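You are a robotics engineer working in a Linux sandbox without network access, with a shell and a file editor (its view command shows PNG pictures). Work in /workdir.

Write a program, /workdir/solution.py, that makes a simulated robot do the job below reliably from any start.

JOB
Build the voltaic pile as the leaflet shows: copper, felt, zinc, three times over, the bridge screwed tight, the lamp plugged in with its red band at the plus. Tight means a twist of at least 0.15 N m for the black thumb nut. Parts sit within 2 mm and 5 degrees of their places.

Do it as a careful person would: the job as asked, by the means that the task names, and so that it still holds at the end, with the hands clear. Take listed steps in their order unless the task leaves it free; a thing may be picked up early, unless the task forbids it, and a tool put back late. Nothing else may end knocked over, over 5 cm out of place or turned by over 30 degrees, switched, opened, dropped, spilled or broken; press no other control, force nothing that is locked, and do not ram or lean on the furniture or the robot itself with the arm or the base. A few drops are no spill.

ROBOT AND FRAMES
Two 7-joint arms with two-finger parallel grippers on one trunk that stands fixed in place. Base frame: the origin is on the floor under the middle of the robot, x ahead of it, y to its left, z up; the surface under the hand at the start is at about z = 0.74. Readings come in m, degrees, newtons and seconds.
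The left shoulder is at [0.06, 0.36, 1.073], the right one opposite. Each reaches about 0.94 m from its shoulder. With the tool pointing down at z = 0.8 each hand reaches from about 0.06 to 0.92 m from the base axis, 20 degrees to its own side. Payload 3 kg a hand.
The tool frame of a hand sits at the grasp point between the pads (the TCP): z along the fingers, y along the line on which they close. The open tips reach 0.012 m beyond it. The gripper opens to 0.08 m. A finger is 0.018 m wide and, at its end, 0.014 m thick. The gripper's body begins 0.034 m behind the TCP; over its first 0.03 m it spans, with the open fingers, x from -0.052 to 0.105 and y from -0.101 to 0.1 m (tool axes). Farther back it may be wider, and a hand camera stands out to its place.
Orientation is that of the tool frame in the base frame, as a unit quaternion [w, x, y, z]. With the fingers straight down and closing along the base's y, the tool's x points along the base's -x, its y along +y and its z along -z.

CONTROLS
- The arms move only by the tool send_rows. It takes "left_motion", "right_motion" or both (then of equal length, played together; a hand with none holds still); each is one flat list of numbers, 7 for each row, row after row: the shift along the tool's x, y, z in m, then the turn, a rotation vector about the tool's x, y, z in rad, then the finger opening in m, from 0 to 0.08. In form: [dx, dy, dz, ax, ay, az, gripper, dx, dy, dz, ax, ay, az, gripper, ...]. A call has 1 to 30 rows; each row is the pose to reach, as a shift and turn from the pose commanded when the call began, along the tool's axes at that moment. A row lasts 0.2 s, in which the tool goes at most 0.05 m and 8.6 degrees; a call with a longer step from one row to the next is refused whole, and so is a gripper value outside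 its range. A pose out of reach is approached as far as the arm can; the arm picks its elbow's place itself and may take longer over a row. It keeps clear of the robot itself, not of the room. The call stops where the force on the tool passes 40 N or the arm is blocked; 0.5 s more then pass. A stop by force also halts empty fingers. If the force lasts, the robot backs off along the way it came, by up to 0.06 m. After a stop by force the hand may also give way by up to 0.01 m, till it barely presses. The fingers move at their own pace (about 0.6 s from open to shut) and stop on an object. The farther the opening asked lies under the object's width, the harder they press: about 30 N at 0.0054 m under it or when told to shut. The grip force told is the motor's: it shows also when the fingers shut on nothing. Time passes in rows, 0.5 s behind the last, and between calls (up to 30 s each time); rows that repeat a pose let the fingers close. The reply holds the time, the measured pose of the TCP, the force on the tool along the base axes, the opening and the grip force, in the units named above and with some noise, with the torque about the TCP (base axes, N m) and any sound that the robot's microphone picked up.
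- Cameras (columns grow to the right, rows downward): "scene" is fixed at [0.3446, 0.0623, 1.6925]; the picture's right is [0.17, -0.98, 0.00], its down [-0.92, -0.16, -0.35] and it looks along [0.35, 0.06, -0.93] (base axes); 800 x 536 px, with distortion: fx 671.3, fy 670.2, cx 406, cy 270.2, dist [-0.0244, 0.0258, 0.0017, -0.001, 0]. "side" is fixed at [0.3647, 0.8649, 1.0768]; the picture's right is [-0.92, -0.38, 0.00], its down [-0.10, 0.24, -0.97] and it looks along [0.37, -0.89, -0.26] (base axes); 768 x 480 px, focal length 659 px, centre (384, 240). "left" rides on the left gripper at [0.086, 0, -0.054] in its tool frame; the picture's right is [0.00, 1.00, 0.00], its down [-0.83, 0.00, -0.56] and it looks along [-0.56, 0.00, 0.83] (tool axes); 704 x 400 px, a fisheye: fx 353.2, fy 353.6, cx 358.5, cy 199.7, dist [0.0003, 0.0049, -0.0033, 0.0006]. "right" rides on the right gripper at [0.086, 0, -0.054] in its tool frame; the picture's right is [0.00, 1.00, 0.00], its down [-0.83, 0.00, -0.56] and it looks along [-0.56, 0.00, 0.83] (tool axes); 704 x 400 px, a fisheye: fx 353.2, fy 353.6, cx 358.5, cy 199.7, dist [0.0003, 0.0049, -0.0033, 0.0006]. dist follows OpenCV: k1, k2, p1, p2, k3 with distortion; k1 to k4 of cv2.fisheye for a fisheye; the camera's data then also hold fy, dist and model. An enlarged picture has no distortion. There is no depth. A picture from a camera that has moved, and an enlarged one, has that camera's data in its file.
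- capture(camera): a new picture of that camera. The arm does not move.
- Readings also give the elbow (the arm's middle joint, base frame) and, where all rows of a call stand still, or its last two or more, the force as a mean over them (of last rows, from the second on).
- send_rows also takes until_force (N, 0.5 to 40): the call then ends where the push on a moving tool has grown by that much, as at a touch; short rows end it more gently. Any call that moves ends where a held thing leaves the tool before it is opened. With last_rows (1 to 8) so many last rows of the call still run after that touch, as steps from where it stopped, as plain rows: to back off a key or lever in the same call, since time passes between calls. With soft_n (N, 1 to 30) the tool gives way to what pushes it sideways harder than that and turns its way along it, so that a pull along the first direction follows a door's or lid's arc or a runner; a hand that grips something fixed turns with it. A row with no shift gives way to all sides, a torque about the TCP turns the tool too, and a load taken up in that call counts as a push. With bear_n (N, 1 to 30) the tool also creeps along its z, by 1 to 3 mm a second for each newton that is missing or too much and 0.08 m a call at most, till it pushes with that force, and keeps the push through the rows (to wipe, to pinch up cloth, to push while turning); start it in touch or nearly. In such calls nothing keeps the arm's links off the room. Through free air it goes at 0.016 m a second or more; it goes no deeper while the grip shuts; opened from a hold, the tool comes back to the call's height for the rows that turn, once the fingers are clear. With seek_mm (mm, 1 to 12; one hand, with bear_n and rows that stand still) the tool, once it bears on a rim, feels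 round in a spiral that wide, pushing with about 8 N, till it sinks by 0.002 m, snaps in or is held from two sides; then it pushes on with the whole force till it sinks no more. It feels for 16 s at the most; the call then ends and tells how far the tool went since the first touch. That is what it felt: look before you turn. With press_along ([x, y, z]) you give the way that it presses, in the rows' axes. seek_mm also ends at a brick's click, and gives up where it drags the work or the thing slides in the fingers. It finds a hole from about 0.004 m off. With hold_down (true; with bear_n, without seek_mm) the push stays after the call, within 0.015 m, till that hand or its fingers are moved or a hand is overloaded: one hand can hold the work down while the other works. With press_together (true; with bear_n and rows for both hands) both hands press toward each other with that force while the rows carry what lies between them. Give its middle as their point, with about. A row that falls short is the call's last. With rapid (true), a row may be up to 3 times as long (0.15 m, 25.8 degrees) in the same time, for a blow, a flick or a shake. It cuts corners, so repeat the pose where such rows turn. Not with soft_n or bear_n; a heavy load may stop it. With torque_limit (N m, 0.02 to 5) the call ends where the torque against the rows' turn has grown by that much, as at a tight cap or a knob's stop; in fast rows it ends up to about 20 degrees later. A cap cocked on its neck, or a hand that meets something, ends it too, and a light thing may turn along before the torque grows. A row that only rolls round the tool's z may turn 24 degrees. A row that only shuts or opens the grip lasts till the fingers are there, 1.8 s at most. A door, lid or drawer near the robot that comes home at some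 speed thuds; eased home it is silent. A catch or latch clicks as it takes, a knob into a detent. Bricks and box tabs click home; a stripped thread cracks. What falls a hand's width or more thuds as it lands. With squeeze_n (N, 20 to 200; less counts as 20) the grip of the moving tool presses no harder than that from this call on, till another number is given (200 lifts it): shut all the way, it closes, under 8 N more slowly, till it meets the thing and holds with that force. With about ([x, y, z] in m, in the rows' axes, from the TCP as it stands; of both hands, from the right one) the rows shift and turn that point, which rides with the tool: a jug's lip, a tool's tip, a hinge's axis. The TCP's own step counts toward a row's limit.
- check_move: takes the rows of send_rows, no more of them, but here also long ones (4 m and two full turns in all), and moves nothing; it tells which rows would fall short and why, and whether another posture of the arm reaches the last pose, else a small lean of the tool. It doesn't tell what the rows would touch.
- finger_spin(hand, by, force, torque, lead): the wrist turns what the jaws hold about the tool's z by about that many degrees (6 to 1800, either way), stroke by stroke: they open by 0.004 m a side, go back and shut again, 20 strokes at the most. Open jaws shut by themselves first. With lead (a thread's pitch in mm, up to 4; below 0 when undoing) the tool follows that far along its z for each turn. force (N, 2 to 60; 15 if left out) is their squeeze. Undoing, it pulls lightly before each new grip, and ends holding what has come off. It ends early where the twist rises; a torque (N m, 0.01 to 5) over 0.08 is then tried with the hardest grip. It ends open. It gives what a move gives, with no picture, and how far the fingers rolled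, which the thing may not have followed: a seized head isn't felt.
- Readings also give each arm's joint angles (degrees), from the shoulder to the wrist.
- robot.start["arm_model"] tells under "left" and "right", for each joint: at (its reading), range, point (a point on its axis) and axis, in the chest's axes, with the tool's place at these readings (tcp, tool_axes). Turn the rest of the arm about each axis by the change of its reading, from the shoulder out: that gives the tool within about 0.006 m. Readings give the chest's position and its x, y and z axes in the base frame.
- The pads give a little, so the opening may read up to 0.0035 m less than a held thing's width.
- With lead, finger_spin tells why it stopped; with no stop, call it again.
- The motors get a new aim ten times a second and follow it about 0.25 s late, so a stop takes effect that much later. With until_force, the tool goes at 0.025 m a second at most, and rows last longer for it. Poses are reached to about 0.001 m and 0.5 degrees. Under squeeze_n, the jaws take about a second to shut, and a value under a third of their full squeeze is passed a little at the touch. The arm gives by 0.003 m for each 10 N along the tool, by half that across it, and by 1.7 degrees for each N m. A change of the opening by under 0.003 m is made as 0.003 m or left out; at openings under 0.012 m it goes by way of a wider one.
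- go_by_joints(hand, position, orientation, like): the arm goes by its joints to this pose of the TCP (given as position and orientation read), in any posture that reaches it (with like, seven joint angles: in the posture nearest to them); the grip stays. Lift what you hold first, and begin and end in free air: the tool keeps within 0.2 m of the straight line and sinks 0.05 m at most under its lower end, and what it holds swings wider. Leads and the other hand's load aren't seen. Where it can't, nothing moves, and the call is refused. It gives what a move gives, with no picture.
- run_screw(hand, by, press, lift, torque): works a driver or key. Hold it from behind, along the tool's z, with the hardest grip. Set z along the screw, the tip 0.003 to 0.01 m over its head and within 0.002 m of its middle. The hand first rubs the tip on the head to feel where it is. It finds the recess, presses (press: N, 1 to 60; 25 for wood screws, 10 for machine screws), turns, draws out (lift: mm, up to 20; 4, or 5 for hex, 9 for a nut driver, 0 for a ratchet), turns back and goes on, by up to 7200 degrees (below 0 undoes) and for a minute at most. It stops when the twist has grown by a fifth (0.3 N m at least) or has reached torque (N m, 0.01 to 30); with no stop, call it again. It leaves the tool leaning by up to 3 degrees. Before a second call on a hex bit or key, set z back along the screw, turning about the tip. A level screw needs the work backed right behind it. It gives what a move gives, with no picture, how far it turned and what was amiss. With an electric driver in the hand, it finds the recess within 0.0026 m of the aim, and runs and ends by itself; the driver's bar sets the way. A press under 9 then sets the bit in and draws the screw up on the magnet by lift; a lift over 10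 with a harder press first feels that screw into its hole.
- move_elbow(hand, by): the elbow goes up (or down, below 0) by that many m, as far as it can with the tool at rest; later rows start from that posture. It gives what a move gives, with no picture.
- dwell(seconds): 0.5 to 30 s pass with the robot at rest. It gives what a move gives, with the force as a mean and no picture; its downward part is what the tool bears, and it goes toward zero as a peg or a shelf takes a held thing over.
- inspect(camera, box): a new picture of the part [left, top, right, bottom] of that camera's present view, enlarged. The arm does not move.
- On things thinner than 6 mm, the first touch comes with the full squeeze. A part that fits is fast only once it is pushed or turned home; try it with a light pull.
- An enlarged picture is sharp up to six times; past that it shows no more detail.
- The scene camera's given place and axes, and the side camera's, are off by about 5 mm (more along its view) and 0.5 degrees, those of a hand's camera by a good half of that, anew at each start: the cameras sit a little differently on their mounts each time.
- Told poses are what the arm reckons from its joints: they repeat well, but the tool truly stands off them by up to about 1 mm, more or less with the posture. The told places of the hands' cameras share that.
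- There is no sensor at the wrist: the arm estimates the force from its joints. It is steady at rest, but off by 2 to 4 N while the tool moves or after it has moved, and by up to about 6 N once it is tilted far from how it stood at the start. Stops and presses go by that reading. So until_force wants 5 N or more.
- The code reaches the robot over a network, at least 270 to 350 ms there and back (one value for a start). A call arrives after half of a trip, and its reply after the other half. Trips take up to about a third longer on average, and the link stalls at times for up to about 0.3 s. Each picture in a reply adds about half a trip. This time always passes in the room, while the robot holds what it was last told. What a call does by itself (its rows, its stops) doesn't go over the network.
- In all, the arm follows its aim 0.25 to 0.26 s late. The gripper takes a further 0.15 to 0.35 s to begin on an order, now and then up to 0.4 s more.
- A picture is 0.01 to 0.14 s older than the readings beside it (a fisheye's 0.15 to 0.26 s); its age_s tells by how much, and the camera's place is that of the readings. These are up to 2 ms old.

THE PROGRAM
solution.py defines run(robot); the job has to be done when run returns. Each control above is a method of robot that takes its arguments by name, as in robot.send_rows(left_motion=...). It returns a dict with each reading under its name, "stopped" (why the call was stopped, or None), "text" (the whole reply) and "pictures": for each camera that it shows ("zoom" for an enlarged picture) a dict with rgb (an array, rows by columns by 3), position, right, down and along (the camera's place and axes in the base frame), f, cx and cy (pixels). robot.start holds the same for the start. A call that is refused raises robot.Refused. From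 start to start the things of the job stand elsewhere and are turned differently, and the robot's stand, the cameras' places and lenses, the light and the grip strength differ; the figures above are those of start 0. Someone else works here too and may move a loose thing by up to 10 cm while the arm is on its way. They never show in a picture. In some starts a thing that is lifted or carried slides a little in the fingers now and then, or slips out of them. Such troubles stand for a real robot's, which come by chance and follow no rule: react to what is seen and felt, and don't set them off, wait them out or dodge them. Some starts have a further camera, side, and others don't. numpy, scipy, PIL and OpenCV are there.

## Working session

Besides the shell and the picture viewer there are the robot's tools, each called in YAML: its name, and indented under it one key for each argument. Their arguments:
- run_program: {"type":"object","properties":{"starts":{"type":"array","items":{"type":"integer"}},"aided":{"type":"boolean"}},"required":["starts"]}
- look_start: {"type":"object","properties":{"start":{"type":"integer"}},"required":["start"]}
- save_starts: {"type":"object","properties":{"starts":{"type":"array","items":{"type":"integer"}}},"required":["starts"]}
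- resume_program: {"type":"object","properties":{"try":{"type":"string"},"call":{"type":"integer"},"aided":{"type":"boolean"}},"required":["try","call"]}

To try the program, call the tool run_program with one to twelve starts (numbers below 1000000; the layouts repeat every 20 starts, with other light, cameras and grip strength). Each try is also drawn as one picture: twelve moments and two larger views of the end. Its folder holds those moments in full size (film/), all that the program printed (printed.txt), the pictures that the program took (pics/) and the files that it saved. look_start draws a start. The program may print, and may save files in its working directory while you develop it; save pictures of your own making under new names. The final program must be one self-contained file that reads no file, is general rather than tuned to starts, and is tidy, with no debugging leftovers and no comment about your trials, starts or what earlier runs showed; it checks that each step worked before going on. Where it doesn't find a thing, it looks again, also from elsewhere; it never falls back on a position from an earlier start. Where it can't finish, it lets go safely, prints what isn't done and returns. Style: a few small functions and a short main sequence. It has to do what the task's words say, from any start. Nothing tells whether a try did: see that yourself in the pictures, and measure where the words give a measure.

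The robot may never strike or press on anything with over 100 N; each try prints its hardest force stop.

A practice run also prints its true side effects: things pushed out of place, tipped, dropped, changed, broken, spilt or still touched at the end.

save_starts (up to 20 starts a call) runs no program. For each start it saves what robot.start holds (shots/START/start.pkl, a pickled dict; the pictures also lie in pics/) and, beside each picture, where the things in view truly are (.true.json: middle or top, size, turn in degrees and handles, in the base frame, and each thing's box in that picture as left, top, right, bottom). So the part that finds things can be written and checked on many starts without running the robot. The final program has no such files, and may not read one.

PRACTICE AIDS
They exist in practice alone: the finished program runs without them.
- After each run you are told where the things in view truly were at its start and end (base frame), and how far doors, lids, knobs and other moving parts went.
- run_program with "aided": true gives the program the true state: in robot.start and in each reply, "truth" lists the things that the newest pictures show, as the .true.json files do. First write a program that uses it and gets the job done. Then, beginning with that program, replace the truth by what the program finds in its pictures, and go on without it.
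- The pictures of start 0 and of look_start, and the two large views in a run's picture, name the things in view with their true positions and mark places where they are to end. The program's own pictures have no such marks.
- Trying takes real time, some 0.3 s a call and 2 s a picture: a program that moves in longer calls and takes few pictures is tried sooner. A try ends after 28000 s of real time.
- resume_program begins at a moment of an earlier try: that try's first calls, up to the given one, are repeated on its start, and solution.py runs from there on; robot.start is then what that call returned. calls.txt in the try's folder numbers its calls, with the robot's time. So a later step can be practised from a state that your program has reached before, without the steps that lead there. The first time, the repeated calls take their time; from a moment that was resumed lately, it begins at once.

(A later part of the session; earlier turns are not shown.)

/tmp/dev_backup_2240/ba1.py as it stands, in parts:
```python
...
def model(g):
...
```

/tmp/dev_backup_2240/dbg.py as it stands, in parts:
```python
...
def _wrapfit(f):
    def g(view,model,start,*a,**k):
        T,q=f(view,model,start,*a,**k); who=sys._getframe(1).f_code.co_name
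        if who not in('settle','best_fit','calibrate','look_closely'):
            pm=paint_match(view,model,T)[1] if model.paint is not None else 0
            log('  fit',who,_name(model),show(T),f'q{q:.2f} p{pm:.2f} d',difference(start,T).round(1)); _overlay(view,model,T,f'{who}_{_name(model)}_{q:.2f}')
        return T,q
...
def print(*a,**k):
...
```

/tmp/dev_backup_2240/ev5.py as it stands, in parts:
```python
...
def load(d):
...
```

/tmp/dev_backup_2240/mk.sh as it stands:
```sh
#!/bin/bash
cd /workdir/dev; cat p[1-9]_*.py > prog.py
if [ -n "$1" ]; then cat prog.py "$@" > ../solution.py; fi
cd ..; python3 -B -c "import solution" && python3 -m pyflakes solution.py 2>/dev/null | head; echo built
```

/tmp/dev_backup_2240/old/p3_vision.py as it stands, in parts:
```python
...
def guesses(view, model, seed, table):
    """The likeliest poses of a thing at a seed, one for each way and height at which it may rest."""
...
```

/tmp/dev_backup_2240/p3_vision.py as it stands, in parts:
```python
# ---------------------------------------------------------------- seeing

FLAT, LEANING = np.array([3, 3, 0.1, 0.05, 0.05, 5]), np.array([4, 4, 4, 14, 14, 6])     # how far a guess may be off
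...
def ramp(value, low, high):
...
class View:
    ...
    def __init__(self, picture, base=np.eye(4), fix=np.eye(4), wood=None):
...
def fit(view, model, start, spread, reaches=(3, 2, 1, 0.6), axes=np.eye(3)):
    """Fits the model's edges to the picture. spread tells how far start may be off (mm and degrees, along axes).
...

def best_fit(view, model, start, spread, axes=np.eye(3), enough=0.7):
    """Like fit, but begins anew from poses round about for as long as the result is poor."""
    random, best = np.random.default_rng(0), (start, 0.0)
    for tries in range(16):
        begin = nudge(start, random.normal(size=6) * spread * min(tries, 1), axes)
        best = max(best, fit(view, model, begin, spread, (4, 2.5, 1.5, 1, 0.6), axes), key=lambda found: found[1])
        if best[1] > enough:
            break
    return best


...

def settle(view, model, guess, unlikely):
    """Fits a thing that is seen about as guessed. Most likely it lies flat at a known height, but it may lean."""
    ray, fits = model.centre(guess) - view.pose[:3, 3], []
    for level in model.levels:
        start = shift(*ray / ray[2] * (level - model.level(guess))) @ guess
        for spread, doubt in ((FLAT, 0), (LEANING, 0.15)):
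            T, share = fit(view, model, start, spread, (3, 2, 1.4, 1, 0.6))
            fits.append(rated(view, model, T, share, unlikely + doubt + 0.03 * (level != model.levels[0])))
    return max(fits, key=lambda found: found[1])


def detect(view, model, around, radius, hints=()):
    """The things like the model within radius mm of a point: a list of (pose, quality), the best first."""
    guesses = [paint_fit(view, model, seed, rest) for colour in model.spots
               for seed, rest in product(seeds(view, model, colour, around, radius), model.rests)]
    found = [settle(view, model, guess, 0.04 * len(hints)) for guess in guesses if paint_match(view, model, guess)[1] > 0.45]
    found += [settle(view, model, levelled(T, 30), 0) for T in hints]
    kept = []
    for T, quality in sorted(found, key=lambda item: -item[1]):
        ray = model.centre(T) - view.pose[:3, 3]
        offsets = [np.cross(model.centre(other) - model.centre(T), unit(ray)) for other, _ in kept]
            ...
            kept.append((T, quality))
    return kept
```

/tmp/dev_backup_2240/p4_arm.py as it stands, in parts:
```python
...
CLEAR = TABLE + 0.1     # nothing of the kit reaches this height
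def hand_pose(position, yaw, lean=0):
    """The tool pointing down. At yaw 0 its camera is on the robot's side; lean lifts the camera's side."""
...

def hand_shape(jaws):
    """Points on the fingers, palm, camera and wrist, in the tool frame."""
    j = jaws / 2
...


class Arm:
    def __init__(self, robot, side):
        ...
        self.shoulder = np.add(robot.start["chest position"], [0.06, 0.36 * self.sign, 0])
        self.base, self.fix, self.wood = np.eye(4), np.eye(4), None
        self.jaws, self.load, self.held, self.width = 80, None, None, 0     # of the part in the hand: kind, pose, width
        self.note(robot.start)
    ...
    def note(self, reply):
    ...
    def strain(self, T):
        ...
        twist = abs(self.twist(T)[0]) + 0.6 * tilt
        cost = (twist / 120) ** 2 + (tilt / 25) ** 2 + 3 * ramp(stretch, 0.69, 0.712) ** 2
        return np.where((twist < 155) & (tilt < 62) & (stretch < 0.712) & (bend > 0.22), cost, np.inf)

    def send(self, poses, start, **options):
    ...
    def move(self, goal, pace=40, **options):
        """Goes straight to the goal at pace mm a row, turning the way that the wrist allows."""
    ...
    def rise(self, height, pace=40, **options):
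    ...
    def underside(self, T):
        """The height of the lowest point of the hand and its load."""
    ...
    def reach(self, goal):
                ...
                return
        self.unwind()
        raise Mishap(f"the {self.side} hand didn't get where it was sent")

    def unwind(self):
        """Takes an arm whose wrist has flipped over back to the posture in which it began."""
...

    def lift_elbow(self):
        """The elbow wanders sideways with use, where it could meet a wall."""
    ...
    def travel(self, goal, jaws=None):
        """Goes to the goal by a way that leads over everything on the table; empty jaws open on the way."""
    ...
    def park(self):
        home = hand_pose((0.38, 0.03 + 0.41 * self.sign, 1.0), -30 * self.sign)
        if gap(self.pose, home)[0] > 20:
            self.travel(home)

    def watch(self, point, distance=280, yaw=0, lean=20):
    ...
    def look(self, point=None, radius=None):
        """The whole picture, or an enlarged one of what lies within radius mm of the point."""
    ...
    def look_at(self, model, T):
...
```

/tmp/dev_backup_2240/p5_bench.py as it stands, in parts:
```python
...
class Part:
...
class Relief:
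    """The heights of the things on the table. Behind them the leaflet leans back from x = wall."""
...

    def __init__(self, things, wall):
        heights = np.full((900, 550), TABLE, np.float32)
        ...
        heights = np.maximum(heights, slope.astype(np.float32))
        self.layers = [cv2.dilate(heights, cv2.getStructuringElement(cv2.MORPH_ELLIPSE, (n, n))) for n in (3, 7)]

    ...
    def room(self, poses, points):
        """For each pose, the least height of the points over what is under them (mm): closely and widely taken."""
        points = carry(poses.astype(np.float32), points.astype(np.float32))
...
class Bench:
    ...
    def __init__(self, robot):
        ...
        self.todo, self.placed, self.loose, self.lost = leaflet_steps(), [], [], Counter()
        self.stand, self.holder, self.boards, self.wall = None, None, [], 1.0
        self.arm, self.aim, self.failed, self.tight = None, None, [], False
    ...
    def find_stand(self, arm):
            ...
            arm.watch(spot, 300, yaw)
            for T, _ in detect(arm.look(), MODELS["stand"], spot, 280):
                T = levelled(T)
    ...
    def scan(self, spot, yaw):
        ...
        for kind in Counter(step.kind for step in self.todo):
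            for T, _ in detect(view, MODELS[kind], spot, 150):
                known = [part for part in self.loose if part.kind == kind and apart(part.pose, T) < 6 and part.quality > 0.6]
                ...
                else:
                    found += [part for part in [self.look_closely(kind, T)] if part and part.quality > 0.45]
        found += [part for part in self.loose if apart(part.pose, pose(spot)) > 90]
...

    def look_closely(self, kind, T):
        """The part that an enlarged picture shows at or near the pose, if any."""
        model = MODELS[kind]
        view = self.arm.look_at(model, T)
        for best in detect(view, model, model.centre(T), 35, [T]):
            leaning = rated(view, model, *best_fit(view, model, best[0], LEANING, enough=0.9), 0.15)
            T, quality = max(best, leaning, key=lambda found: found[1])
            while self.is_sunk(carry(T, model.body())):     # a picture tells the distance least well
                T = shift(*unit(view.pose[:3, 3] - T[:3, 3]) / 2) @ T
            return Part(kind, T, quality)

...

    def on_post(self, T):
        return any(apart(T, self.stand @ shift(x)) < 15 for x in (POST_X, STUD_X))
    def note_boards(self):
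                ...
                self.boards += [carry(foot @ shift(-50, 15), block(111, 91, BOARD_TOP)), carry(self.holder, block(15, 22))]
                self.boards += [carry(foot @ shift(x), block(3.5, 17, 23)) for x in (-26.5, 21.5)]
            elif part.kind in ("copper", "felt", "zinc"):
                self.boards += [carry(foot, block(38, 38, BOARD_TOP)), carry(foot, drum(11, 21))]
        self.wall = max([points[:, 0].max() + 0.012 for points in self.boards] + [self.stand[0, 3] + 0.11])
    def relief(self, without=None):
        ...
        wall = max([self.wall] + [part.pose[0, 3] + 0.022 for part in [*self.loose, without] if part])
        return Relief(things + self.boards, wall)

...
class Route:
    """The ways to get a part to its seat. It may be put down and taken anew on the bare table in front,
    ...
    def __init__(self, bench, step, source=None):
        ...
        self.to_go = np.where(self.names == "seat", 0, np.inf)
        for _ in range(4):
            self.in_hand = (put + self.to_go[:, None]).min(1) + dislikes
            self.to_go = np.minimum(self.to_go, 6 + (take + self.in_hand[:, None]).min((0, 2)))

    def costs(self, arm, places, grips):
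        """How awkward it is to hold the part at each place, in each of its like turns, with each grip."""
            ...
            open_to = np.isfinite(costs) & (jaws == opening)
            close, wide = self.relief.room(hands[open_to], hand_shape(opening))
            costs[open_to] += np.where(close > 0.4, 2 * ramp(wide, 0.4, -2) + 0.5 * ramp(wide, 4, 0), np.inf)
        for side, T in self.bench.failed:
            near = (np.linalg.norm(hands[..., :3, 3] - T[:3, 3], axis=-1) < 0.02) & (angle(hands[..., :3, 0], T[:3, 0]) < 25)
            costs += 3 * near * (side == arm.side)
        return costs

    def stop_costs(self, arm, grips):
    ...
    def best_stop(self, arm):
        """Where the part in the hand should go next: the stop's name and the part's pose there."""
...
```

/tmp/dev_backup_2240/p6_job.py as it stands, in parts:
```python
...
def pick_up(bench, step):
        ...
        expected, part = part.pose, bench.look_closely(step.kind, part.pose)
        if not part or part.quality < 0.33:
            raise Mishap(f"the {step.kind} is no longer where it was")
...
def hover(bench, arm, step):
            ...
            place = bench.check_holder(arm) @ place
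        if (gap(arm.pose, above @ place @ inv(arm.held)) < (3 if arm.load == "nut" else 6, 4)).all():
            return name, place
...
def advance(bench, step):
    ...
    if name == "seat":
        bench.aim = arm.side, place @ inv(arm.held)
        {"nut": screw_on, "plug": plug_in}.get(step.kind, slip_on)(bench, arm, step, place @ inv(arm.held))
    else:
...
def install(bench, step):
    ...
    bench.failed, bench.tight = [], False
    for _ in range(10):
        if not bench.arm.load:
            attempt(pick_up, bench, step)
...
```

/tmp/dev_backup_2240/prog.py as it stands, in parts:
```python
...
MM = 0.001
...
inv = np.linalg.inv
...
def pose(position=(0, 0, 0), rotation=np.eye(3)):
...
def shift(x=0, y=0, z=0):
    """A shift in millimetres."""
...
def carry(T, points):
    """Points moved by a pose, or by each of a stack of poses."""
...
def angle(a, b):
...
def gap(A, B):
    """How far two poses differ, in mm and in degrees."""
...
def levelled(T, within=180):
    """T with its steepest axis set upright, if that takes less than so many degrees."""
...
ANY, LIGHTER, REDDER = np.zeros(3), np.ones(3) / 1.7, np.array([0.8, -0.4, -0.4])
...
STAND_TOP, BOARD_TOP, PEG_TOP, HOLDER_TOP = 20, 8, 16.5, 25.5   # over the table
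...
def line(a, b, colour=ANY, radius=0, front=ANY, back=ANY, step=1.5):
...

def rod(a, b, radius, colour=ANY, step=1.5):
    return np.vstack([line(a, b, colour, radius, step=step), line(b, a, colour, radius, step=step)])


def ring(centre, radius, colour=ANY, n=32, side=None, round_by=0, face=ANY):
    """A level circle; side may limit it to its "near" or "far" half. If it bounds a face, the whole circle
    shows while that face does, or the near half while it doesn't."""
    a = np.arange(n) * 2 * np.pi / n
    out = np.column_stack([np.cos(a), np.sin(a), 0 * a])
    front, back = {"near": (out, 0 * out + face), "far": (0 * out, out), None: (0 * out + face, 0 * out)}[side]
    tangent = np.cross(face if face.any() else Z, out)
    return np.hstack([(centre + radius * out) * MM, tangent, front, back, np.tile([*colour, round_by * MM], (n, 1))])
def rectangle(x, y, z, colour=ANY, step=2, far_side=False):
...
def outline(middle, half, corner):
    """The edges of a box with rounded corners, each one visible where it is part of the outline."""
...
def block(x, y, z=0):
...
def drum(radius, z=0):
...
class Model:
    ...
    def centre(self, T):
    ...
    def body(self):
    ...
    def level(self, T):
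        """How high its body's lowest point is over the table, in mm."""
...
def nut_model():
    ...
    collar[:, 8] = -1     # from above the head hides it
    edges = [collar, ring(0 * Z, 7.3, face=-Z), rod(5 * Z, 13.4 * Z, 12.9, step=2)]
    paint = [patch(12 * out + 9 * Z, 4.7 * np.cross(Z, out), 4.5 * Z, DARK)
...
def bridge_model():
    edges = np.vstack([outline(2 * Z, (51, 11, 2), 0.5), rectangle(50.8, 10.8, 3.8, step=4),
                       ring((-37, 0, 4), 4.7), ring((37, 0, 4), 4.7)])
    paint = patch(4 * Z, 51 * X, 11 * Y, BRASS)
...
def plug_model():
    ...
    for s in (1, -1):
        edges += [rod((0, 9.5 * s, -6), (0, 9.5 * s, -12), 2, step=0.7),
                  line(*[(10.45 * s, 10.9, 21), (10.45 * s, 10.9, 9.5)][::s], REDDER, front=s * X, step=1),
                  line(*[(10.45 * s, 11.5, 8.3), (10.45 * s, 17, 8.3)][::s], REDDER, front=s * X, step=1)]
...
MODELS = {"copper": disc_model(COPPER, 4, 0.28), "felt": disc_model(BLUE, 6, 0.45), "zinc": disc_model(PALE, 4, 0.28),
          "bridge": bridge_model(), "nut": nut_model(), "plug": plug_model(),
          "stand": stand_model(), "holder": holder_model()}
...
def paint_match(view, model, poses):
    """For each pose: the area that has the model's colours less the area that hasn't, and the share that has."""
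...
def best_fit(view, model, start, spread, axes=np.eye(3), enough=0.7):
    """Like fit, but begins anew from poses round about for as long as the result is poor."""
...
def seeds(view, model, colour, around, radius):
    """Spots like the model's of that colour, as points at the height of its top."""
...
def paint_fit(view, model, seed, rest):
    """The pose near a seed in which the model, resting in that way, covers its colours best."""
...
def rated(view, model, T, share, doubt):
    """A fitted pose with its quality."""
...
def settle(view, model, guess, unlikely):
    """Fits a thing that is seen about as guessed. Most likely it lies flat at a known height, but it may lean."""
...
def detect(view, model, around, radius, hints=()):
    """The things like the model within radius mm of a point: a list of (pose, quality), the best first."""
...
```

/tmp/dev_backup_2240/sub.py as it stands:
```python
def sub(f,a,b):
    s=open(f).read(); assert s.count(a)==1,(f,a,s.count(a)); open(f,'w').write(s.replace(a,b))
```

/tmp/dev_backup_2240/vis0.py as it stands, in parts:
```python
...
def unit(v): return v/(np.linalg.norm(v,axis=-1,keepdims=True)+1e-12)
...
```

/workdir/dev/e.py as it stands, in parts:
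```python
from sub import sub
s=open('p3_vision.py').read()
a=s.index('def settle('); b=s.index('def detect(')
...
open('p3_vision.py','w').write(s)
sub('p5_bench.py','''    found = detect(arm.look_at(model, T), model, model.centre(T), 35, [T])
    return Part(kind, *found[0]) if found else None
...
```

View /workdir/v/a.png

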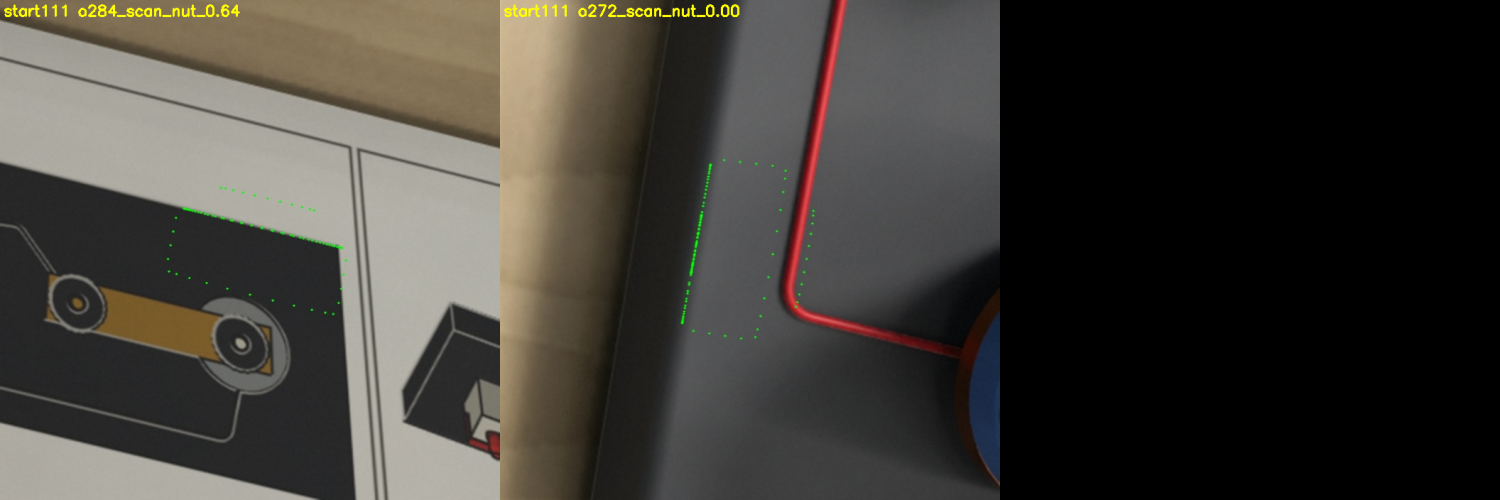

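```bash
cd /workdir/dev; cat > ed1.py <<'EOF'
from sub import sub
f='p2_models.py'
sub(f,'''def rod(a, b, radius, colour=ANY, step=1.5):
    return np.vstack([line(a, b, colour, radius, step=step), line(b, a, colour, radius, step=step)])
''','''def rod(a, b, radius, colour=ANY, step=1.5, front=ANY, back=ANY):
    return np.vstack([line(*ends, colour, radius, front, back, step) for ends in ((a, b), (b, a))])
''')
sub(f,'''    shows while that face does, or the near half while it doesn't."""''','''    shows while that face is well in view, or the near half while it isn't."""''')
sub(f,'''    front, back = {"near": (out, 0 * out + face), "far": (0 * out, out), None: (0 * out + face, 0 * out)}[side]
''','''    slant = 0.4 * out * face.any()
    front, back = {"near": (out, face - slant), "far": (0 * out, out), None: (slant + face, slant - face)}[side]
''')
sub(f,'rod(5 * Z, 13.4 * Z, 12.9, step=2)','rod(5 * Z, 13.4 * Z, 12.9, step=0.8)')
sub(f,'''        edges += [rod((0, 9.5 * s, -6), (0, 9.5 * s, -12), 2, step=0.7),
                  line(''','''        edges += [rod((0, y, -6), (0, y, -12), 2, ANY, 0.7, s * X - 1.3 * Z, -s * X) for y in (-9.5, 9.5)]
        edges += [line(''')
sub(f,'''outline(2 * Z, (51, 11, 2), 0.5), rectangle(50.8, 10.8, 3.8, step=4),
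                       ring((-37, 0, 4), 4.7), ring((37, 0, 4), 4.7)])''','''outline(2 * Z, (50.85, 10.9, 2), 0.5), rectangle(50.6, 10.8, 3.8, step=4),
                       ring((-36.9, 0, 4), 4.7), ring((36.9, 0, 4), 4.7)])''')
EOF
cp prog.py prog_old.py; python3 ed1.py; ./mk.sh dbg.py
cat > e11.py <<'EOF'
# old against new: the close look on logged pictures
import sys,re,glob,importlib
from ev5 import *
import prog, prog_old
kinds=sys.argv[2].split(','); who_=sys.argv[3] if len(sys.argv)>3 else 'scan|pick_up'
def close(P,view,model,T):
    for best in P.detect(view,model,model.centre(T),35,[T]):
        leaning=P.rated(view,model,*P.best_fit(view,model,best[0],P.LEANING,enough=0.9),0.15)
        return max(best,leaning,key=lambda f:f[1])
    return T,0
for d in sorted(sum([glob.glob(f'../runs/{r}*') for r in sys.argv[1].split(',')],[])):
    L,ps,view=load(d); last=None
    for n,who,k,xyz,yaw,t,q in re.findall(r'\[(\d+) \d+s\]\s+fit (%s) (\w+) \[(.*?)\] y(\S+) t(\S+) q(\S+)'%who_,L):
        if k not in kinds or float(q)<.2: continue
        c=np.array(xyz.split(),float)/1e3
        if last is not None and who==last[0] and np.linalg.norm(c-last[1])<.002: continue
        last=who,c
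        v=view(int(n)); T0=prog.pose(c)
        a,qa=close(prog_old,v,prog_old.MODELS[k],T0); b,qb=close(prog,v,prog.MODELS[k],T0); M=prog.MODELS[k]
        print(d[8:],n,who,k,'logq',q,'t',t,'old %.2f t%.0f'%(qa,prog.angle(a[:3,2],prog.Z)),'new %.2f t%.0f'%(qb,prog.angle(b[:3,2],prog.Z)),'lev %.1f %.1f'%(M.level(a),M.level(b)),((M.centre(b)-M.centre(a))*1e3).round(1),flush=True)
EOF
export OMP_NUM_THREADS=1; (python3 e11.py 040,041,042 nut > /tmp/nut.txt &  python3 e11.py 040,041,042 plug > /tmp/plug.txt; wait); awk '$8>10' /tmp/nut.txt; awk '$8<=10{print $3,$10,$13}' /tmp/nut.txt | sort | awk '{a[$1]=a[$1]" "$2">"$3} END{for(k in a) print k,a[k]}'
```

```text
built
040_start101 67 scan nut logq 0.37 t 86.0 old 0.00 t0 new 0.26 t90 lev 32.5 8.0 [ -5.6   2.6 -19. ]
040_start104 65 scan nut logq 0.52 t 80.1 old 0.00 t0 new 0.00 t0 lev 32.1 32.1 [0. 0. 0.]
040_start117 60 scan nut logq 0.49 t 84.6 old 0.26 t90 new 0.00 t0 lev 20.0 31.1 [-12.4  -8.    5.6]
040_start118 54 scan nut logq 0.27 t 90.0 old 0.37 t90 new 0.28 t90 lev 8.0 8.0 [-0.4 -0.   0. ]
040_start118 125 scan nut logq 0.36 t 81.5 old 0.00 t0 new 0.00 t0 lev 32.5 32.5 [0. 0. 0.]
041_start103 52 scan nut logq 0.52 t 122.0 old 0.00 t0 new 0.00 t0 lev 32.7 32.7 [0. 0. 0.]
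041_start103 53 scan nut logq 0.51 t 121.7 old 0.00 t0 new 0.00 t0 lev 32.9 32.9 [0. 0. 0.]
041_start103 56 scan nut logq 0.45 t 79.3 old 0.00 t0 new 0.00 t0 lev 32.0 32.0 [0. 0. 0.]
041_start105 57 scan nut logq 0.43 t 110.6 old 0.38 t111 new 0.00 t0 lev 4.1 31.7 [ 1.5  1.7 20.4]
041_start105 63 scan nut logq 0.46 t 79.9 old 0.00 t0 new 0.00 t0 lev 32.3 32.3 [0. 0. 0.]
041_start106 50 scan nut logq 0.56 t 120.7 old 0.42 t121 new 0.00 t0 lev 2.8 30.6 [  2.4 -14.5  20.6]
041_start107 52 scan nut logq 0.53 t 117.7 old 0.37 t119 new 0.00 t0 lev 4.2 31.2 [-11.4  12.4  19.7]
041_start107 53 scan nut logq 0.52 t 117.8 old 0.39 t117 new 0.00 t0 lev 0.1 31.1 [-11.5   9.3  23.8]
041_start107 54 scan nut logq 0.37 t 117.6 old 0.00 t0 new 0.00 t0 lev 31.5 31.5 [0. 0. 0.]
041_start108 68 scan nut logq 0.50 t 86.4 old 0.00 t0 new 0.00 t0 lev 31.3 31.3 [0. 0. 0.]
041_start110 63 scan nut logq 0.34 t 90.0 old 0.00 t0 new 0.00 t0 lev 32.5 32.5 [0. 0. 0.]
041_start110 328 pick_up nut logq 0.64 t 180.0 old 0.64 t180 new 0.65 t180 lev 0.0 0.0 [0. 0. 0.]
041_start110 335 pick_up nut logq 0.65 t 180.0 old 0.52 t0 new 0.51 t0 lev 0.0 0.0 [-0. -0.  0.]
041_start110 361 pick_up nut logq 0.59 t 90.0 old 0.59 t90 new 0.64 t90 lev 0.0 0.0 [-0. -0. -0.]
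041_start119 79 scan nut logq 0.27 t 90.0 old 0.00 t0 new 0.00 t0 lev 12.5 12.5 [0. 0. 0.]
042_start111 284 scan nut logq 0.64 t 63.3 old 0.49 t63 new 0.00 t0 lev 13.6 19.1 [-2.7 24.7 -1.8]
042_start112 54 scan nut logq 0.36 t 82.3 old 0.00 t0 new 0.00 t0 lev 32.3 32.3 [0. 0. 0.]
042_start113 53 scan nut logq 0.36 t 90.0 old 0.30 t90 new 0.26 t90 lev 8.0 8.0 [ 0.2 -0.1 -0. ]
042_start113 56 scan nut logq 0.27 t 90.0 old 0.00 t0 new 0.00 t0 lev 32.5 32.5 [0. 0. 0.]
042_start113 59 scan nut logq 0.26 t 90.0 old 0.00 t0 new 0.00 t0 lev 32.5 32.5 [0. 0. 0.]
042_start113 85 scan nut logq 0.46 t 77.2 old 0.00 t0 new 0.00 t0 lev 23.5 23.5 [0. 0. 0.]
042_start113 86 scan nut logq 0.29 t 77.3 old 0.00 t0 new 0.00 t0 lev 24.6 24.6 [0. 0. 0.]
042_start113 87 scan nut logq 0.29 t 90.0 old 0.27 t90 new 0.00 t0 lev 8.0 32.5 [ 8.9 -5.6 19. ]
042_start113 95 scan nut logq 0.52 t 75.2 old 0.00 t0 new 0.00 t0 lev 16.7 16.7 [0. 0. 0.]
042_start113 99 scan nut logq 0.39 t 82.6 old 0.26 t90 new 0.00 t0 lev 8.0 30.5 [30.5  2.7 17. ]
042_start113 110 scan nut logq 0.29 t 90.0 old 0.00 t0 new 0.00 t0 lev 26.6 26.6 [0. 0. 0.]
042_start113 111 scan nut logq 0.32 t 90.0 old 0.00 t0 new 0.00 t0 lev 23.5 23.5 [0. 0. 0.]
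042_start115 54 scan nut logq 0.51 t 86.7 old 0.50 t87 new 0.31 t90 lev 22.2 17.0 [-3.9 -0.1 -5.6]
042_start116 58 scan nut logq 0.52 t 80.9 old 0.00 t0 new 0.00 t0 lev 32.4 32.4 [0. 0. 0.]
042_start116 59 scan nut logq 0.52 t 80.9 old 0.51 t81 new 0.00 t0 lev 15.9 32.5 [ 5.4  8.6 10.2]
scan  0.28>0.25 0.29>0.26 0.29>0.26 0.34>0.30 0.56>0.57 0.62>0.66 0.64>0.64 0.69>0.69 0.71>0.71 0.71>0.72 0.72>0.71 0.72>0.72 0.73>0.71 0.73>0.75 0.75>0.75 0.75>0.76 0.75>0.77 0.76>0.76 0.78>0.79 0.78>0.79 0.78>0.80 0.79>0.80 0.80>0.78 0.80>0.80 0.80>0.81 0.81>0.81 0.81>0.82 0.82>0.82 0.82>0.84 0.83>0.78 0.83>0.84 0.83>0.84 0.84>0.78 0.84>0.80 0.84>0.81 0.84>0.81 0.84>0.82 0.84>0.83 0.84>0.85 0.84>0.86 0.85>0.86 0.85>0.86 0.86>0.84 0.86>0.84 0.86>0.87 0.87>0.85 0.89>0.86
pick_up  0.63>0.65 0.65>0.66 0.65>0.67 0.67>0.67 0.67>0.67 0.67>0.69 0.68>0.65 0.68>0.71 0.69>0.70 0.70>0.70 0.71>0.68 0.72>0.71 0.72>0.73 0.72>0.73 0.72>0.74 0.73>0.73 0.74>0.71 0.74>0.74 0.74>0.75 0.75>0.72 0.75>0.76 0.75>0.76 0.75>0.76 0.76>0.75 0.76>0.76 0.76>0.77 0.77>0.76 0.77>0.76 0.77>0.77 0.78>0.77 0.78>0.77 0.78>0.77 0.78>0.79 0.78>0.80 0.79>0.76 0.79>0.77 0.79>0.78 0.79>0.79 0.79>0.79 0.79>0.79 0.80>0.78 0.80>0.80 0.80>0.80 0.80>0.81 0.81>0.80 0.81>0.81
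```

```bash
cd /workdir/dev; cut -c5- /tmp/plug.txt | awk '{printf "%s %s %s log %s t%s | %s %s > %s %s lev %s %s %s %s %s %s\n",$1,$2,$3,$6,$8,$10,$11,$13,$14,$16,$17,$18,$19,$20,$21}' | awk '{d=$8-$11; if(d>0.04||d<-0.08||$11<0.6) print}'; wc -l /tmp/plug.txt
```

```text
start100 348 pick_up log 0.67 t0.0 | 0.63 t0 > 0.81 t0 lev 25.5 25.5 [0. 0. 0.] 
start101 357 pick_up log 0.54 t90.0 | 0.50 t90 > 0.65 t90 lev -0.3 -0.3 [-0. 0. -0.] 
start101 382 pick_up log 0.65 t0.0 | 0.61 t0 > 0.78 t0 lev 25.5 25.5 [-0. -0. -0.] 
start102 331 pick_up log 0.47 t90.0 | 0.43 t90 > 0.56 t90 lev -0.2 -0.2 [-0. 0. -0.] 
start102 357 pick_up log 0.65 t0.0 | 0.61 t0 > 0.79 t0 lev 25.4 25.4 [ 0. -0. -0.]
start104 340 pick_up log 0.53 t90.0 | 0.49 t90 > 0.49 t90 lev -0.2 -0.2 [0. 0. 0.] 
start104 362 pick_up log 0.99 t90.0 | 0.95 t90 > 0.85 t90 lev -0.0 -0.0 [-0. -0. -0.] 
start104 387 pick_up log 0.63 t0.0 | 0.59 t0 > 0.76 t0 lev 25.5 25.5 [0. 0. 0.] 
start117 338 pick_up log 0.49 t90.0 | 0.45 t90 > 0.59 t90 lev -0.3 -0.9 [-0.4 0.7 -0.5] 
start117 361 pick_up log 0.66 t0.0 | 0.62 t0 > 0.80 t0 lev 25.5 25.5 [ 0. -0. 0.]
start118 369 pick_up log 0.67 t0.0 | 0.63 t0 > 0.81 t0 lev 25.5 25.5 [-0. -0. -0.] 
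start103 351 pick_up log 0.53 t0.0 | 0.50 t1 > 0.66 t1 lev 24.6 24.6 [0. 0. 0.] 
start105 363 pick_up log 0.68 t0.0 | 0.64 t0 > 0.83 t0 lev 25.4 25.4 [ 0. -0. -0.]
start106 365 pick_up log 0.70 t0.0 | 0.66 t0 > 0.82 t0 lev 25.4 25.4 [ 0. -0. -0.]
start107 44 scan log 0.43 t90.0 | 0.39 t90 > 0.37 t90 lev 0.0 0.0 [0. 0. 0.] 
start107 360 pick_up log 0.67 t0.0 | 0.63 t0 > 0.81 t0 lev 25.5 25.5 [ 0. -0. 0.]
start108 335 pick_up log 0.53 t90.0 | 0.53 t90 > 0.66 t90 lev -0.1 -0.1 [ 0. 0. -0.]
start108 356 pick_up log 0.68 t0.0 | 0.64 t0 > 0.82 t0 lev 25.4 25.4 [-0. 0. -0.] 
start109 353 pick_up log 0.77 t90.0 | 0.73 t90 > 0.81 t90 lev -0.1 -0.1 [ 0. 0. -0.]
start109 393 pick_up log 0.64 t0.0 | 0.57 t0 > 0.76 t0 lev 25.5 25.5 [0. 0. 0.] 
start110 495 pick_up log 0.63 t0.0 | 0.59 t0 > 0.78 t0 lev 25.5 25.5 [0. 0. 0.] 
start119 54 scan log 0.26 t90.0 | 0.00 t0 > 0.00 t0 lev 10.5 10.5 [0. 0. 0.] 
start119 366 pick_up log 0.66 t0.0 | 0.62 t0 > 0.79 t0 lev 25.4 25.4 [0. 0. 0.] 
start111 48 scan log 0.29 t90.0 | 0.00 t0 > 0.00 t0 lev 26.0 26.0 [0. 0. 0.] 
start111 389 pick_up log 0.70 t90.0 | 0.66 t90 > 0.80 t90 lev -0.1 -0.1 [ 0. 0. -0.]
start111 425 pick_up log 0.67 t0.0 | 0.63 t0 > 0.81 t0 lev 25.4 25.4 [0. 0. 0.] 
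start112 326 pick_up log 0.69 t0.0 | 0.65 t0 > 0.83 t0 lev 25.5 25.5 [-0. 0. 0.] 
start113 400 pick_up log 0.67 t0.0 | 0.63 t0 > 0.81 t0 lev 25.5 25.5 [ 0. 0. -0.]
start114 48 scan log 0.34 t90.0 | 0.00 t0 > 0.35 t32 lev 18.0 4.2 [-5.1 21.7 -7.3] 
start114 335 pick_up log 0.45 t90.0 | 0.45 t90 > 0.57 t90 lev -0.3 -0.9 [-0.4 0.9 -0.5] 
start115 351 pick_up log 0.67 t0.0 | 0.64 t0 > 0.82 t0 lev 25.4 25.4 [-0. -0. -0.] 
start116 315 pick_up log 0.32 t68.3 | 0.32 t68 > 0.44 t68 lev -0.4 -0.4 [-0. 0. -0.] 
start116 323 scan log 0.70 t68.9 | 0.69 t69 > 0.56 t87 lev -0.2 -5.6 [-1.8 1.6 0.1] 
start116 342 pick_up log 0.32 t68.3 | 0.00 t0 > 0.00 t0 lev 10.0 10.0 [0. 0. 0.] 
start116 349 scan log 0.70 t69.0 | 0.71 t69 > 0.49 t87 lev -0.3 -2.6 [-2.1 1.6 3.2] 
start116 355 pick_up log 0.32 t68.3 | 0.00 t0 > 0.00 t0 lev 10.1 10.1 [0. 0. 0.] 
start116 362 scan log 0.71 t69.0 | 0.71 t69 > 0.46 t87 lev -0.3 -1.1 [-2.2 1.5 4.6] 
start116 368 pick_up log 0.33 t68.3 | 0.00 t0 > 0.00 t0 lev 10.0 10.0 [0. 0. 0.] 
start116 381 pick_up log 0.33 t68.3 | 0.33 t68 > 0.44 t68 lev -0.4 -0.4 [ 0. -0. 0.]
start116 394 pick_up log 0.32 t68.4 | 0.00 t0 > 0.00 t0 lev 10.1 10.1 [0. 0. 0.] 
start116 401 scan log 0.71 t69.0 | 0.71 t69 > 0.44 t3 lev -0.3 0.6 [-2.5 1.4 -1.2] 
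95 /tmp/plug.txt
```

```bash
cd /workdir/dev; cat > e12.py <<'EOF'
from ev5 import *
import prog, prog_old
L,ps,view=load('../runs/042_start116')
for n in (323,349,401):
  v=view(n); c=np.array([.4938,-.2165,.7503])
  for P in (prog_old,prog):
    M=P.MODELS['plug']; print(n,P.__name__,len(M.edges))
    for seed in P.seeds(v,M,P.RED,M.centre(P.pose(c)),35):
        for rest in M.rests:
            g=P.paint_fit(v,M,seed,rest); pm=P.paint_match(v,M,g)[1]
            if pm>.45:
                T,q=P.settle(v,M,g,0); U,s=P.best_fit(v,M,T,P.LEANING,enough=.9)
                print('   ',(seed*1e3).round(),'pm%.2f'%pm,'q%.2f t%.0f'%(q,P.angle(T[:3,2],P.Z)),'-> share %.2f t%.0f lev %.1f p%.2f'%(s,P.angle(U[:3,2],P.Z),M.level(U),P.paint_match(v,M,U)[1]))
EOF
OMP_NUM_THREADS=1 python3 e12.py
```

```text
323 prog_old 456
    [ 515. -230.  762.] pm0.87 q0.36 t0 -> share 0.68 t8 lev -1.0 p0.83
    [ 515. -230.  762.] pm0.82 q0.16 t90 -> share 0.30 t114 lev -29.7 p0.62
    [ 515. -230.  762.] pm0.99 q0.42 t90 -> share 0.91 t69 lev -0.2 p0.93
    [ 515. -230.  762.] pm0.66 q0.15 t90 -> share 0.33 t83 lev 17.3 p0.53
    [ 515. -230.  762.] pm0.96 q0.33 t87 -> share 0.57 t86 lev -19.5 p0.76
    [ 497. -236.  762.] pm0.87 q0.36 t0 -> share 0.68 t8 lev -1.0 p0.83
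    [ 497. -236.  762.] pm0.82 q0.16 t90 -> share 0.30 t114 lev -29.7 p0.62
    [ 497. -236.  762.] pm0.99 q0.42 t90 -> share 0.91 t69 lev -0.2 p0.93
    [ 497. -236.  762.] pm0.66 q0.15 t90 -> share 0.33 t83 lev 17.3 p0.53
    [ 497. -236.  762.] pm0.96 q0.33 t87 -> share 0.57 t86 lev -19.5 p0.76
323 prog 488
    [ 515. -230.  762.] pm0.87 q0.48 t3 -> share 0.78 t8 lev -0.3 p0.83
    [ 515. -230.  762.] pm0.82 q0.16 t90 -> share 0.32 t114 lev -30.1 p0.63
    [ 515. -230.  762.] pm0.99 q0.42 t90 -> share 0.91 t69 lev -0.2 p0.93
    [ 515. -230.  762.] pm0.66 q0.15 t90 -> share 0.33 t83 lev 17.3 p0.53
    [ 515. -230.  762.] pm0.96 q0.49 t87 -> share 0.71 t87 lev -5.6 p1.00
    [ 497. -236.  762.] pm0.87 q0.48 t3 -> share 0.78 t8 lev -0.3 p0.83
    [ 497. -236.  762.] pm0.82 q0.16 t90 -> share 0.32 t114 lev -30.1 p0.63
    [ 497. -236.  762.] pm0.99 q0.42 t90 -> share 0.91 t69 lev -0.2 p0.93
    [ 497. -236.  762.] pm0.66 q0.15 t90 -> share 0.33 t83 lev 17.3 p0.53
    [ 497. -236.  762.] pm0.96 q0.49 t87 -> share 0.71 t87 lev -5.6 p1.00
349 prog_old 456
    [ 515. -230.  762.] pm0.87 q0.38 t3 -> share 0.61 t8 lev -1.7 p0.84
    [ 515. -230.  762.] pm0.81 q0.11 t90 -> share 0.22 t75 lev -8.0 p0.68
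    [ 515. -230.  762.] pm1.00 q0.42 t90 -> share 0.91 t69 lev -0.4 p0.92
    [ 515. -230.  762.] pm0.60 q0.14 t90 -> share 0.32 t108 lev -37.1 p0.70
    [ 515. -230.  762.] pm0.95 q0.37 t87 -> share 0.56 t86 lev -19.5 p0.76
    [ 495. -233.  762.] pm0.87 q0.35 t0 -> share 0.70 t8 lev -0.8 p0.83
    [ 495. -233.  762.] pm0.81 q0.12 t90 -> share 0.25 t66 lev -0.3 p0.64
    [ 495. -233.  762.] pm0.99 q0.40 t90 -> share 0.92 t69 lev -0.4 p0.92
    [ 495. -233.  762.] pm0.61 q0.25 t90 -> share 0.52 t83 lev -21.1 p0.73
    [ 495. -233.  762.] pm0.96 q0.32 t87 -> share 0.56 t87 lev 21.6 p0.54
349 prog 488
    [ 515. -230.  762.] pm0.87 q0.48 t3 -> share 0.78 t24 lev -0.5 p0.75
    [ 515. -230.  762.] pm0.81 q0.11 t90 -> share 0.25 t66 lev -12.2 p0.61
    [ 515. -230.  762.] pm1.00 q0.42 t90 -> share 0.92 t69 lev -0.4 p0.92
    [ 515. -230.  762.] pm0.60 q0.14 t90 -> share 0.34 t84 lev 39.1 p0.40
    [ 515. -230.  762.] pm0.95 q0.44 t87 -> share 0.63 t87 lev 16.8 p0.50
    [ 495. -233.  762.] pm0.87 q0.48 t3 -> share 0.78 t8 lev 0.0 p0.83
    [ 495. -233.  762.] pm0.81 q0.12 t90 -> share 0.26 t80 lev -21.4 p0.69
    [ 495. -233.  762.] pm0.99 q0.40 t90 -> share 0.92 t69 lev -0.4 p0.92
    [ 495. -233.  762.] pm0.61 q0.25 t90 -> share 0.52 t83 lev -21.1 p0.73
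    [ 495. -233.  762.] pm0.96 q0.48 t87 -> share 0.71 t87 lev 21.6 p0.54
401 prog_old 456
    [ 515. -230.  762.] pm0.87 q0.36 t0 -> share 0.71 t8 lev -1.0 p0.83
    [ 515. -230.  762.] pm0.82 q0.15 t90 -> share 0.28 t92 lev -20.3 p0.40
    [ 515. -230.  762.] pm0.99 q0.51 t84 -> share 0.92 t69 lev -0.5 p0.93
    [ 515. -230.  762.] pm0.58 q0.12 t90 -> share 0.32 t89 lev -1.8 p0.55
    [ 515. -230.  762.] pm0.91 q0.18 t90 -> share 0.32 t99 lev 31.4 p0.82
    [ 495. -233.  762.] pm0.87 q0.36 t0 -> share 0.72 t8 lev -1.0 p0.83
    [ 495. -233.  762.] pm0.81 q0.10 t90 -> share 0.25 t65 lev -0.6 p0.64
    [ 495. -233.  762.] pm1.00 q0.40 t90 -> share 0.92 t69 lev -0.4 p0.93
    [ 495. -233.  762.] pm0.65 q0.26 t90 -> share 0.53 t83 lev -20.7 p0.73
    [ 495. -233.  762.] pm0.95 q0.42 t87 -> share 0.53 t87 lev -15.8 p0.76
401 prog 488
    [ 515. -230.  762.] pm0.87 q0.43 t3 -> share 0.80 t24 lev -0.4 p0.75
    [ 515. -230.  762.] pm0.82 q0.15 t90 -> share 0.27 t92 lev -19.4 p0.40
    [ 515. -230.  762.] pm0.99 q0.51 t84 -> share 0.92 t69 lev -0.5 p0.93
    [ 515. -230.  762.] pm0.58 q0.12 t90 -> share 0.34 t88 lev -1.4 p0.54
    [ 515. -230.  762.] pm0.91 q0.17 t90 -> share 0.38 t82 lev 7.6 p0.68
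    [ 495. -233.  762.] pm0.87 q0.45 t3 -> share 0.80 t24 lev -0.3 p0.75
    [ 495. -233.  762.] pm0.81 q0.10 t90 -> share 0.25 t66 lev -1.4 p0.64
    [ 495. -233.  762.] pm1.00 q0.40 t90 -> share 0.92 t69 lev -0.4 p0.93
    [ 495. -233.  762.] pm0.65 q0.26 t90 -> share 0.54 t62 lev 16.2 p0.39
    [ 495. -233.  762.] pm0.95 q0.47 t87 -> share 0.65 t87 lev -6.1 p1.00
```

```bash
cd /workdir/dev; cat > ed2.py <<'EOF'
from sub import sub
f='p3_vision.py'
s=open(f).read()
a=s.index('def detect('); b=s.index('# ------',a) if '# ------' in s[a:] else len(s)
s=s[:a]+'''def guesses(view, model, around, radius):
    """Poses within radius mm of a point in which the model has about the right colours."""
    poses = [paint_fit(view, model, seed, rest) for colour in model.spots
             for seed, rest in product(seeds(view, model, colour, around, radius), model.rests)]
    return [T for T in poses if paint_match(view, model, T)[1] > 0.45]


def best_first(found):
    return sorted(found, key=lambda item: -item[1])


def detect(view, model, around, radius):
    """The poses of the things like the model within radius mm of a point, the likeliest first."""
    kept = []
    for T, quality in best_first(settle(view, model, guess) for guess in guesses(view, model, around, radius)):
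        ray = unit(model.centre(T) - view.pose[:3, 3])
        offsets = [np.linalg.norm(np.cross(model.centre(other) - model.centre(T), ray)) for other in kept]
        if quality > 0.25 and min(offsets, default=1) > 1.8 * min(model.half[:2]) * MM:
            kept.append(T)
    return kept


def identify(view, model, hint):
    """The likeliest pose of a thing that was last seen at the hint, and its quality."""
    found = [settle(view, model, levelled(hint, 30)), rated(view, model, *fit(view, model, hint, LEANING), 0.15)]
    found += [settle(view, model, guess, 0.04) for guess in guesses(view, model, model.centre(hint), 35)]
    for T, quality in best_first(found)[:6]:
        if quality > 0.25 and best_first(found)[0][1] < 0.75:
            found.append(rated(view, model, *best_fit(view, model, T, LEANING, enough=0.9), 0.15))
    return best_first(found)[0]


'''+s[b:]
open(f,'w').write(s)
sub(f,'def settle(view, model, guess, unlikely):','def settle(view, model, guess, unlikely=0.0):')
sub(f,'''    return max(fits, key=lambda found: found[1])
''','''    return best_first(fits)[0]
''')
sub(f,'''        best = max(best, fit(view, model, begin, spread, (4, 2.5, 1.5, 1, 0.6), axes), key=lambda found: found[1])''',
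'''        best = best_first([best, fit(view, model, begin, spread, (4, 2.5, 1.5, 1, 0.6), axes)])[0]''')
sub(f,'''def best_first(found):
    return sorted(found, key=lambda item: -item[1])


''','')
sub(f,'''def best_fit(view,''','''def best_first(fits):
    return sorted(fits, key=lambda found: -found[1])


def best_fit(view,''')
f='p5_bench.py'
sub(f,"for T, _ in detect(arm.look(), MODELS","for T in detect(arm.look(), MODELS")
sub(f,"for T, _ in detect(view, MODELS[kind]","for T in detect(view, MODELS[kind]")
sub(f,"found += [part for part in [self.look_closely(kind, T)] if part and part.quality > 0.45]","found += [part for part in [self.look_closely(kind, T)] if part.quality > 0.45]")
s=open(f).read()
a=s.index('    def look_closely('); b=s.index('    def on_post(')
s=s[:a]+'''    def look_closely(self, kind, T):
        """The part as an enlarged picture shows it at or near the pose."""
        model, floor = MODELS[kind], Relief([carry(self.stand, block(110, 60)), *self.boards])
        view = self.arm.look_at(model, T)
        T, quality = identify(view, model, T)
        while floor.room(T, model.body())[2] < -0.3:     # a picture tells the distance least well
            T = shift(*unit(view.pose[:3, 3] - T[:3, 3]) / 2) @ T
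        return Part(kind, T, quality)

'''+s[b:]
open(f,'w').write(s)
sub(f,'def __init__(self, things, wall):','def __init__(self, things, wall=2):')
sub(f,'''        self.layers = [cv2.dilate(heights, cv2.getStructuringElement(cv2.MORPH_ELLIPSE, (n, n))) for n in (3, 7)]''',
'''        small, large = (cv2.getStructuringElement(cv2.MORPH_ELLIPSE, (n, n)) for n in (3, 7))
        self.layers = [cv2.dilate(heights, small), cv2.dilate(heights, large), cv2.erode(heights, large)]''')
sub(f,'''the least height of the points over what is under them (mm): closely and widely taken."""''','''the least height of the points over the things (mm), taken a little wider than they are,
        much wider, and narrower."""''')
sub(f,"close, wide = self.relief.room(","close, wide, _ = self.relief.room(")
sub(f,"self.stand, self.holder, self.boards, self.wall = None, None, [], 1.0","self.stand, self.holder, self.boards, self.pegs, self.wall = None, None, [], [], 1.0")
sub(f,"self.boards += [carry(foot @ shift(x), block(3.5, 17, 23)) for x in (-26.5, 21.5)]","self.pegs += [carry(foot @ shift(x), block(3.5, 17, 23)) for x in (-26.5, 21.5)]")
sub(f,"self.boards += [carry(foot, block(38, 38, BOARD_TOP)), carry(foot, drum(11, 21))]","""self.boards.append(carry(foot, block(38, 38, BOARD_TOP)))
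                self.pegs.append(carry(foot, drum(11, 21)))""")
sub(f,"return Relief(things + self.boards, wall)","return Relief(things + self.boards + self.pegs, wall)")
sub(f,'''        for side, T in self.bench.failed:
            near = (np.linalg.norm(hands[..., :3, 3] - T[:3, 3], axis=-1) < 0.02) & (angle(hands[..., :3, 0], T[:3, 0]) < 25)
            costs += 3 * near * (side == arm.side)
        return costs
''','''        failures = [(np.linalg.norm(hands[..., :3, 3] - T[:3, 3], axis=-1) < 0.02) & (angle(hands[..., :3, 0], T[:3, 0]) < 25)
                    for side, T in self.bench.failed if side == arm.side]
        return costs + 3 * sum(failures) ** 2
''')
f='p6_job.py'
sub(f,"if not part or part.quality < 0.33:","if part.quality < 0.27:")
sub(f,'''    for _ in range(4):
        name, place = Route(bench, step).best_stop(arm)
        if name is None:
            break
''','''    for slack in (1, 1, 1.5, 2):
        name, place = Route(bench, step).best_stop(arm)
        if name is None:
            break
        bench.aim = arm.side, place @ inv(arm.held)
''')
sub(f,"< (3 if arm.load == \"nut\" else 6, 4)).all():","/ slack < (3 if arm.load == \"nut\" else 6, 4)).all():")
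sub(f,'''        bench.aim = arm.side, place @ inv(arm.held)
        {"nut"''','''        {"nut"''')
sub(f,"    for _ in range(10):\n        if not bench.arm.load:","    for _ in range(14):\n        if not bench.arm.load:")
f='p4_arm.py'
sub(f,'''        self.base, self.fix, self.wood = np.eye(4), np.eye(4), None
''','''        self.base, self.fix, self.wood = np.eye(4), np.eye(4), None
''')
sub(f,'''        cost = (twist / 120) ** 2 + (tilt / 25) ** 2 + 3 * ramp(stretch, 0.69, 0.712) ** 2
        return np.where((twist < 155) & (tilt < 62) & (stretch < 0.712) & (bend > 0.22), cost, np.inf)
''','''        to_other = np.minimum(*(np.linalg.norm((point - parked(-self.sign)[:3, 3]) * [1, 1, 0], axis=-1)
                                for point in (T[..., :3, 3], flange + self.shoulder)))
        cost = (twist / 120) ** 2 + (tilt / 25) ** 2 + 3 * ramp(stretch, 0.69, 0.712) ** 2 + 3 * ramp(to_other, 0.25, 0.19)
        return np.where((twist < 155) & (tilt < 62) & (stretch < 0.712) & (bend > 0.22) & (to_other > 0.19), cost, np.inf)
''')
sub(f,'''def hand_shape(jaws):''','''def parked(sign):
    return hand_pose((0.38, 0.03 + 0.41 * sign, 1.0), -30 * sign)


def hand_shape(jaws):''')
sub(f,'''        home = hand_pose((0.38, 0.03 + 0.41 * self.sign, 1.0), -30 * self.sign)
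        if gap(self.pose, home)[0] > 20:
            self.travel(home)
''','''        if gap(self.pose, parked(self.sign))[0] > 20:
            self.travel(parked(self.sign))
''')
s=open(f).read()
a=s.index('    def unwind('); b=s.index('    def lift_elbow(')
s=s[:a]+'''    def retreat(self):
        """Takes an arm that is stuck, or whose wrist has flipped over, back to the posture in which it began."""
        home = np.array([0.5, 0.25 * self.sign, 1.0])
        self.rise(max(0, CLEAR - self.underside(self.pose)) / MM)
        self.move(pose(0.6 * home + 0.4 * self.pose[:3, 3], self.pose[:3, :3]))
        if self.underside(self.pose) > CLEAR + 0.04:
            with suppress(self.robot.Refused):
                self.note(self.robot.go_by_joints(hand=self.side, position=home.tolist(), orientation=[0, 0, 1, 0],
                                                  like=self.robot.start[self.side + "_joint angles"]))

'''+s[b:]
open(f,'w').write(s)
sub(f,'self.unwind()','self.retreat()')
EOF
python3 ed2.py; sed -i "s/if who not in('settle','best_fit','calibrate','look_closely')/if who not in('settle','best_fit','calibrate','look_closely','identify')/" dbg.py; ./mk.sh dbg.py; grep -n "boards" plan.py mc.py mkres.py drop.py
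```

```text
built
plan.py:15:    b.note_boards()
mkres.py:8:blob=base64.b64encode(zlib.compress(pickle.dumps((st,b.boards,b.holder,b.wall)))).decode()
mkres.py:18:    s.boards,s.holder,s.wall=_S[1:]; s.placed,s.todo=s.todo[:{placed}],s.todo[{placed}:]; s.last_seen=np.array({last})
mkres.py:20:Bench.note_boards=lambda s:None
```

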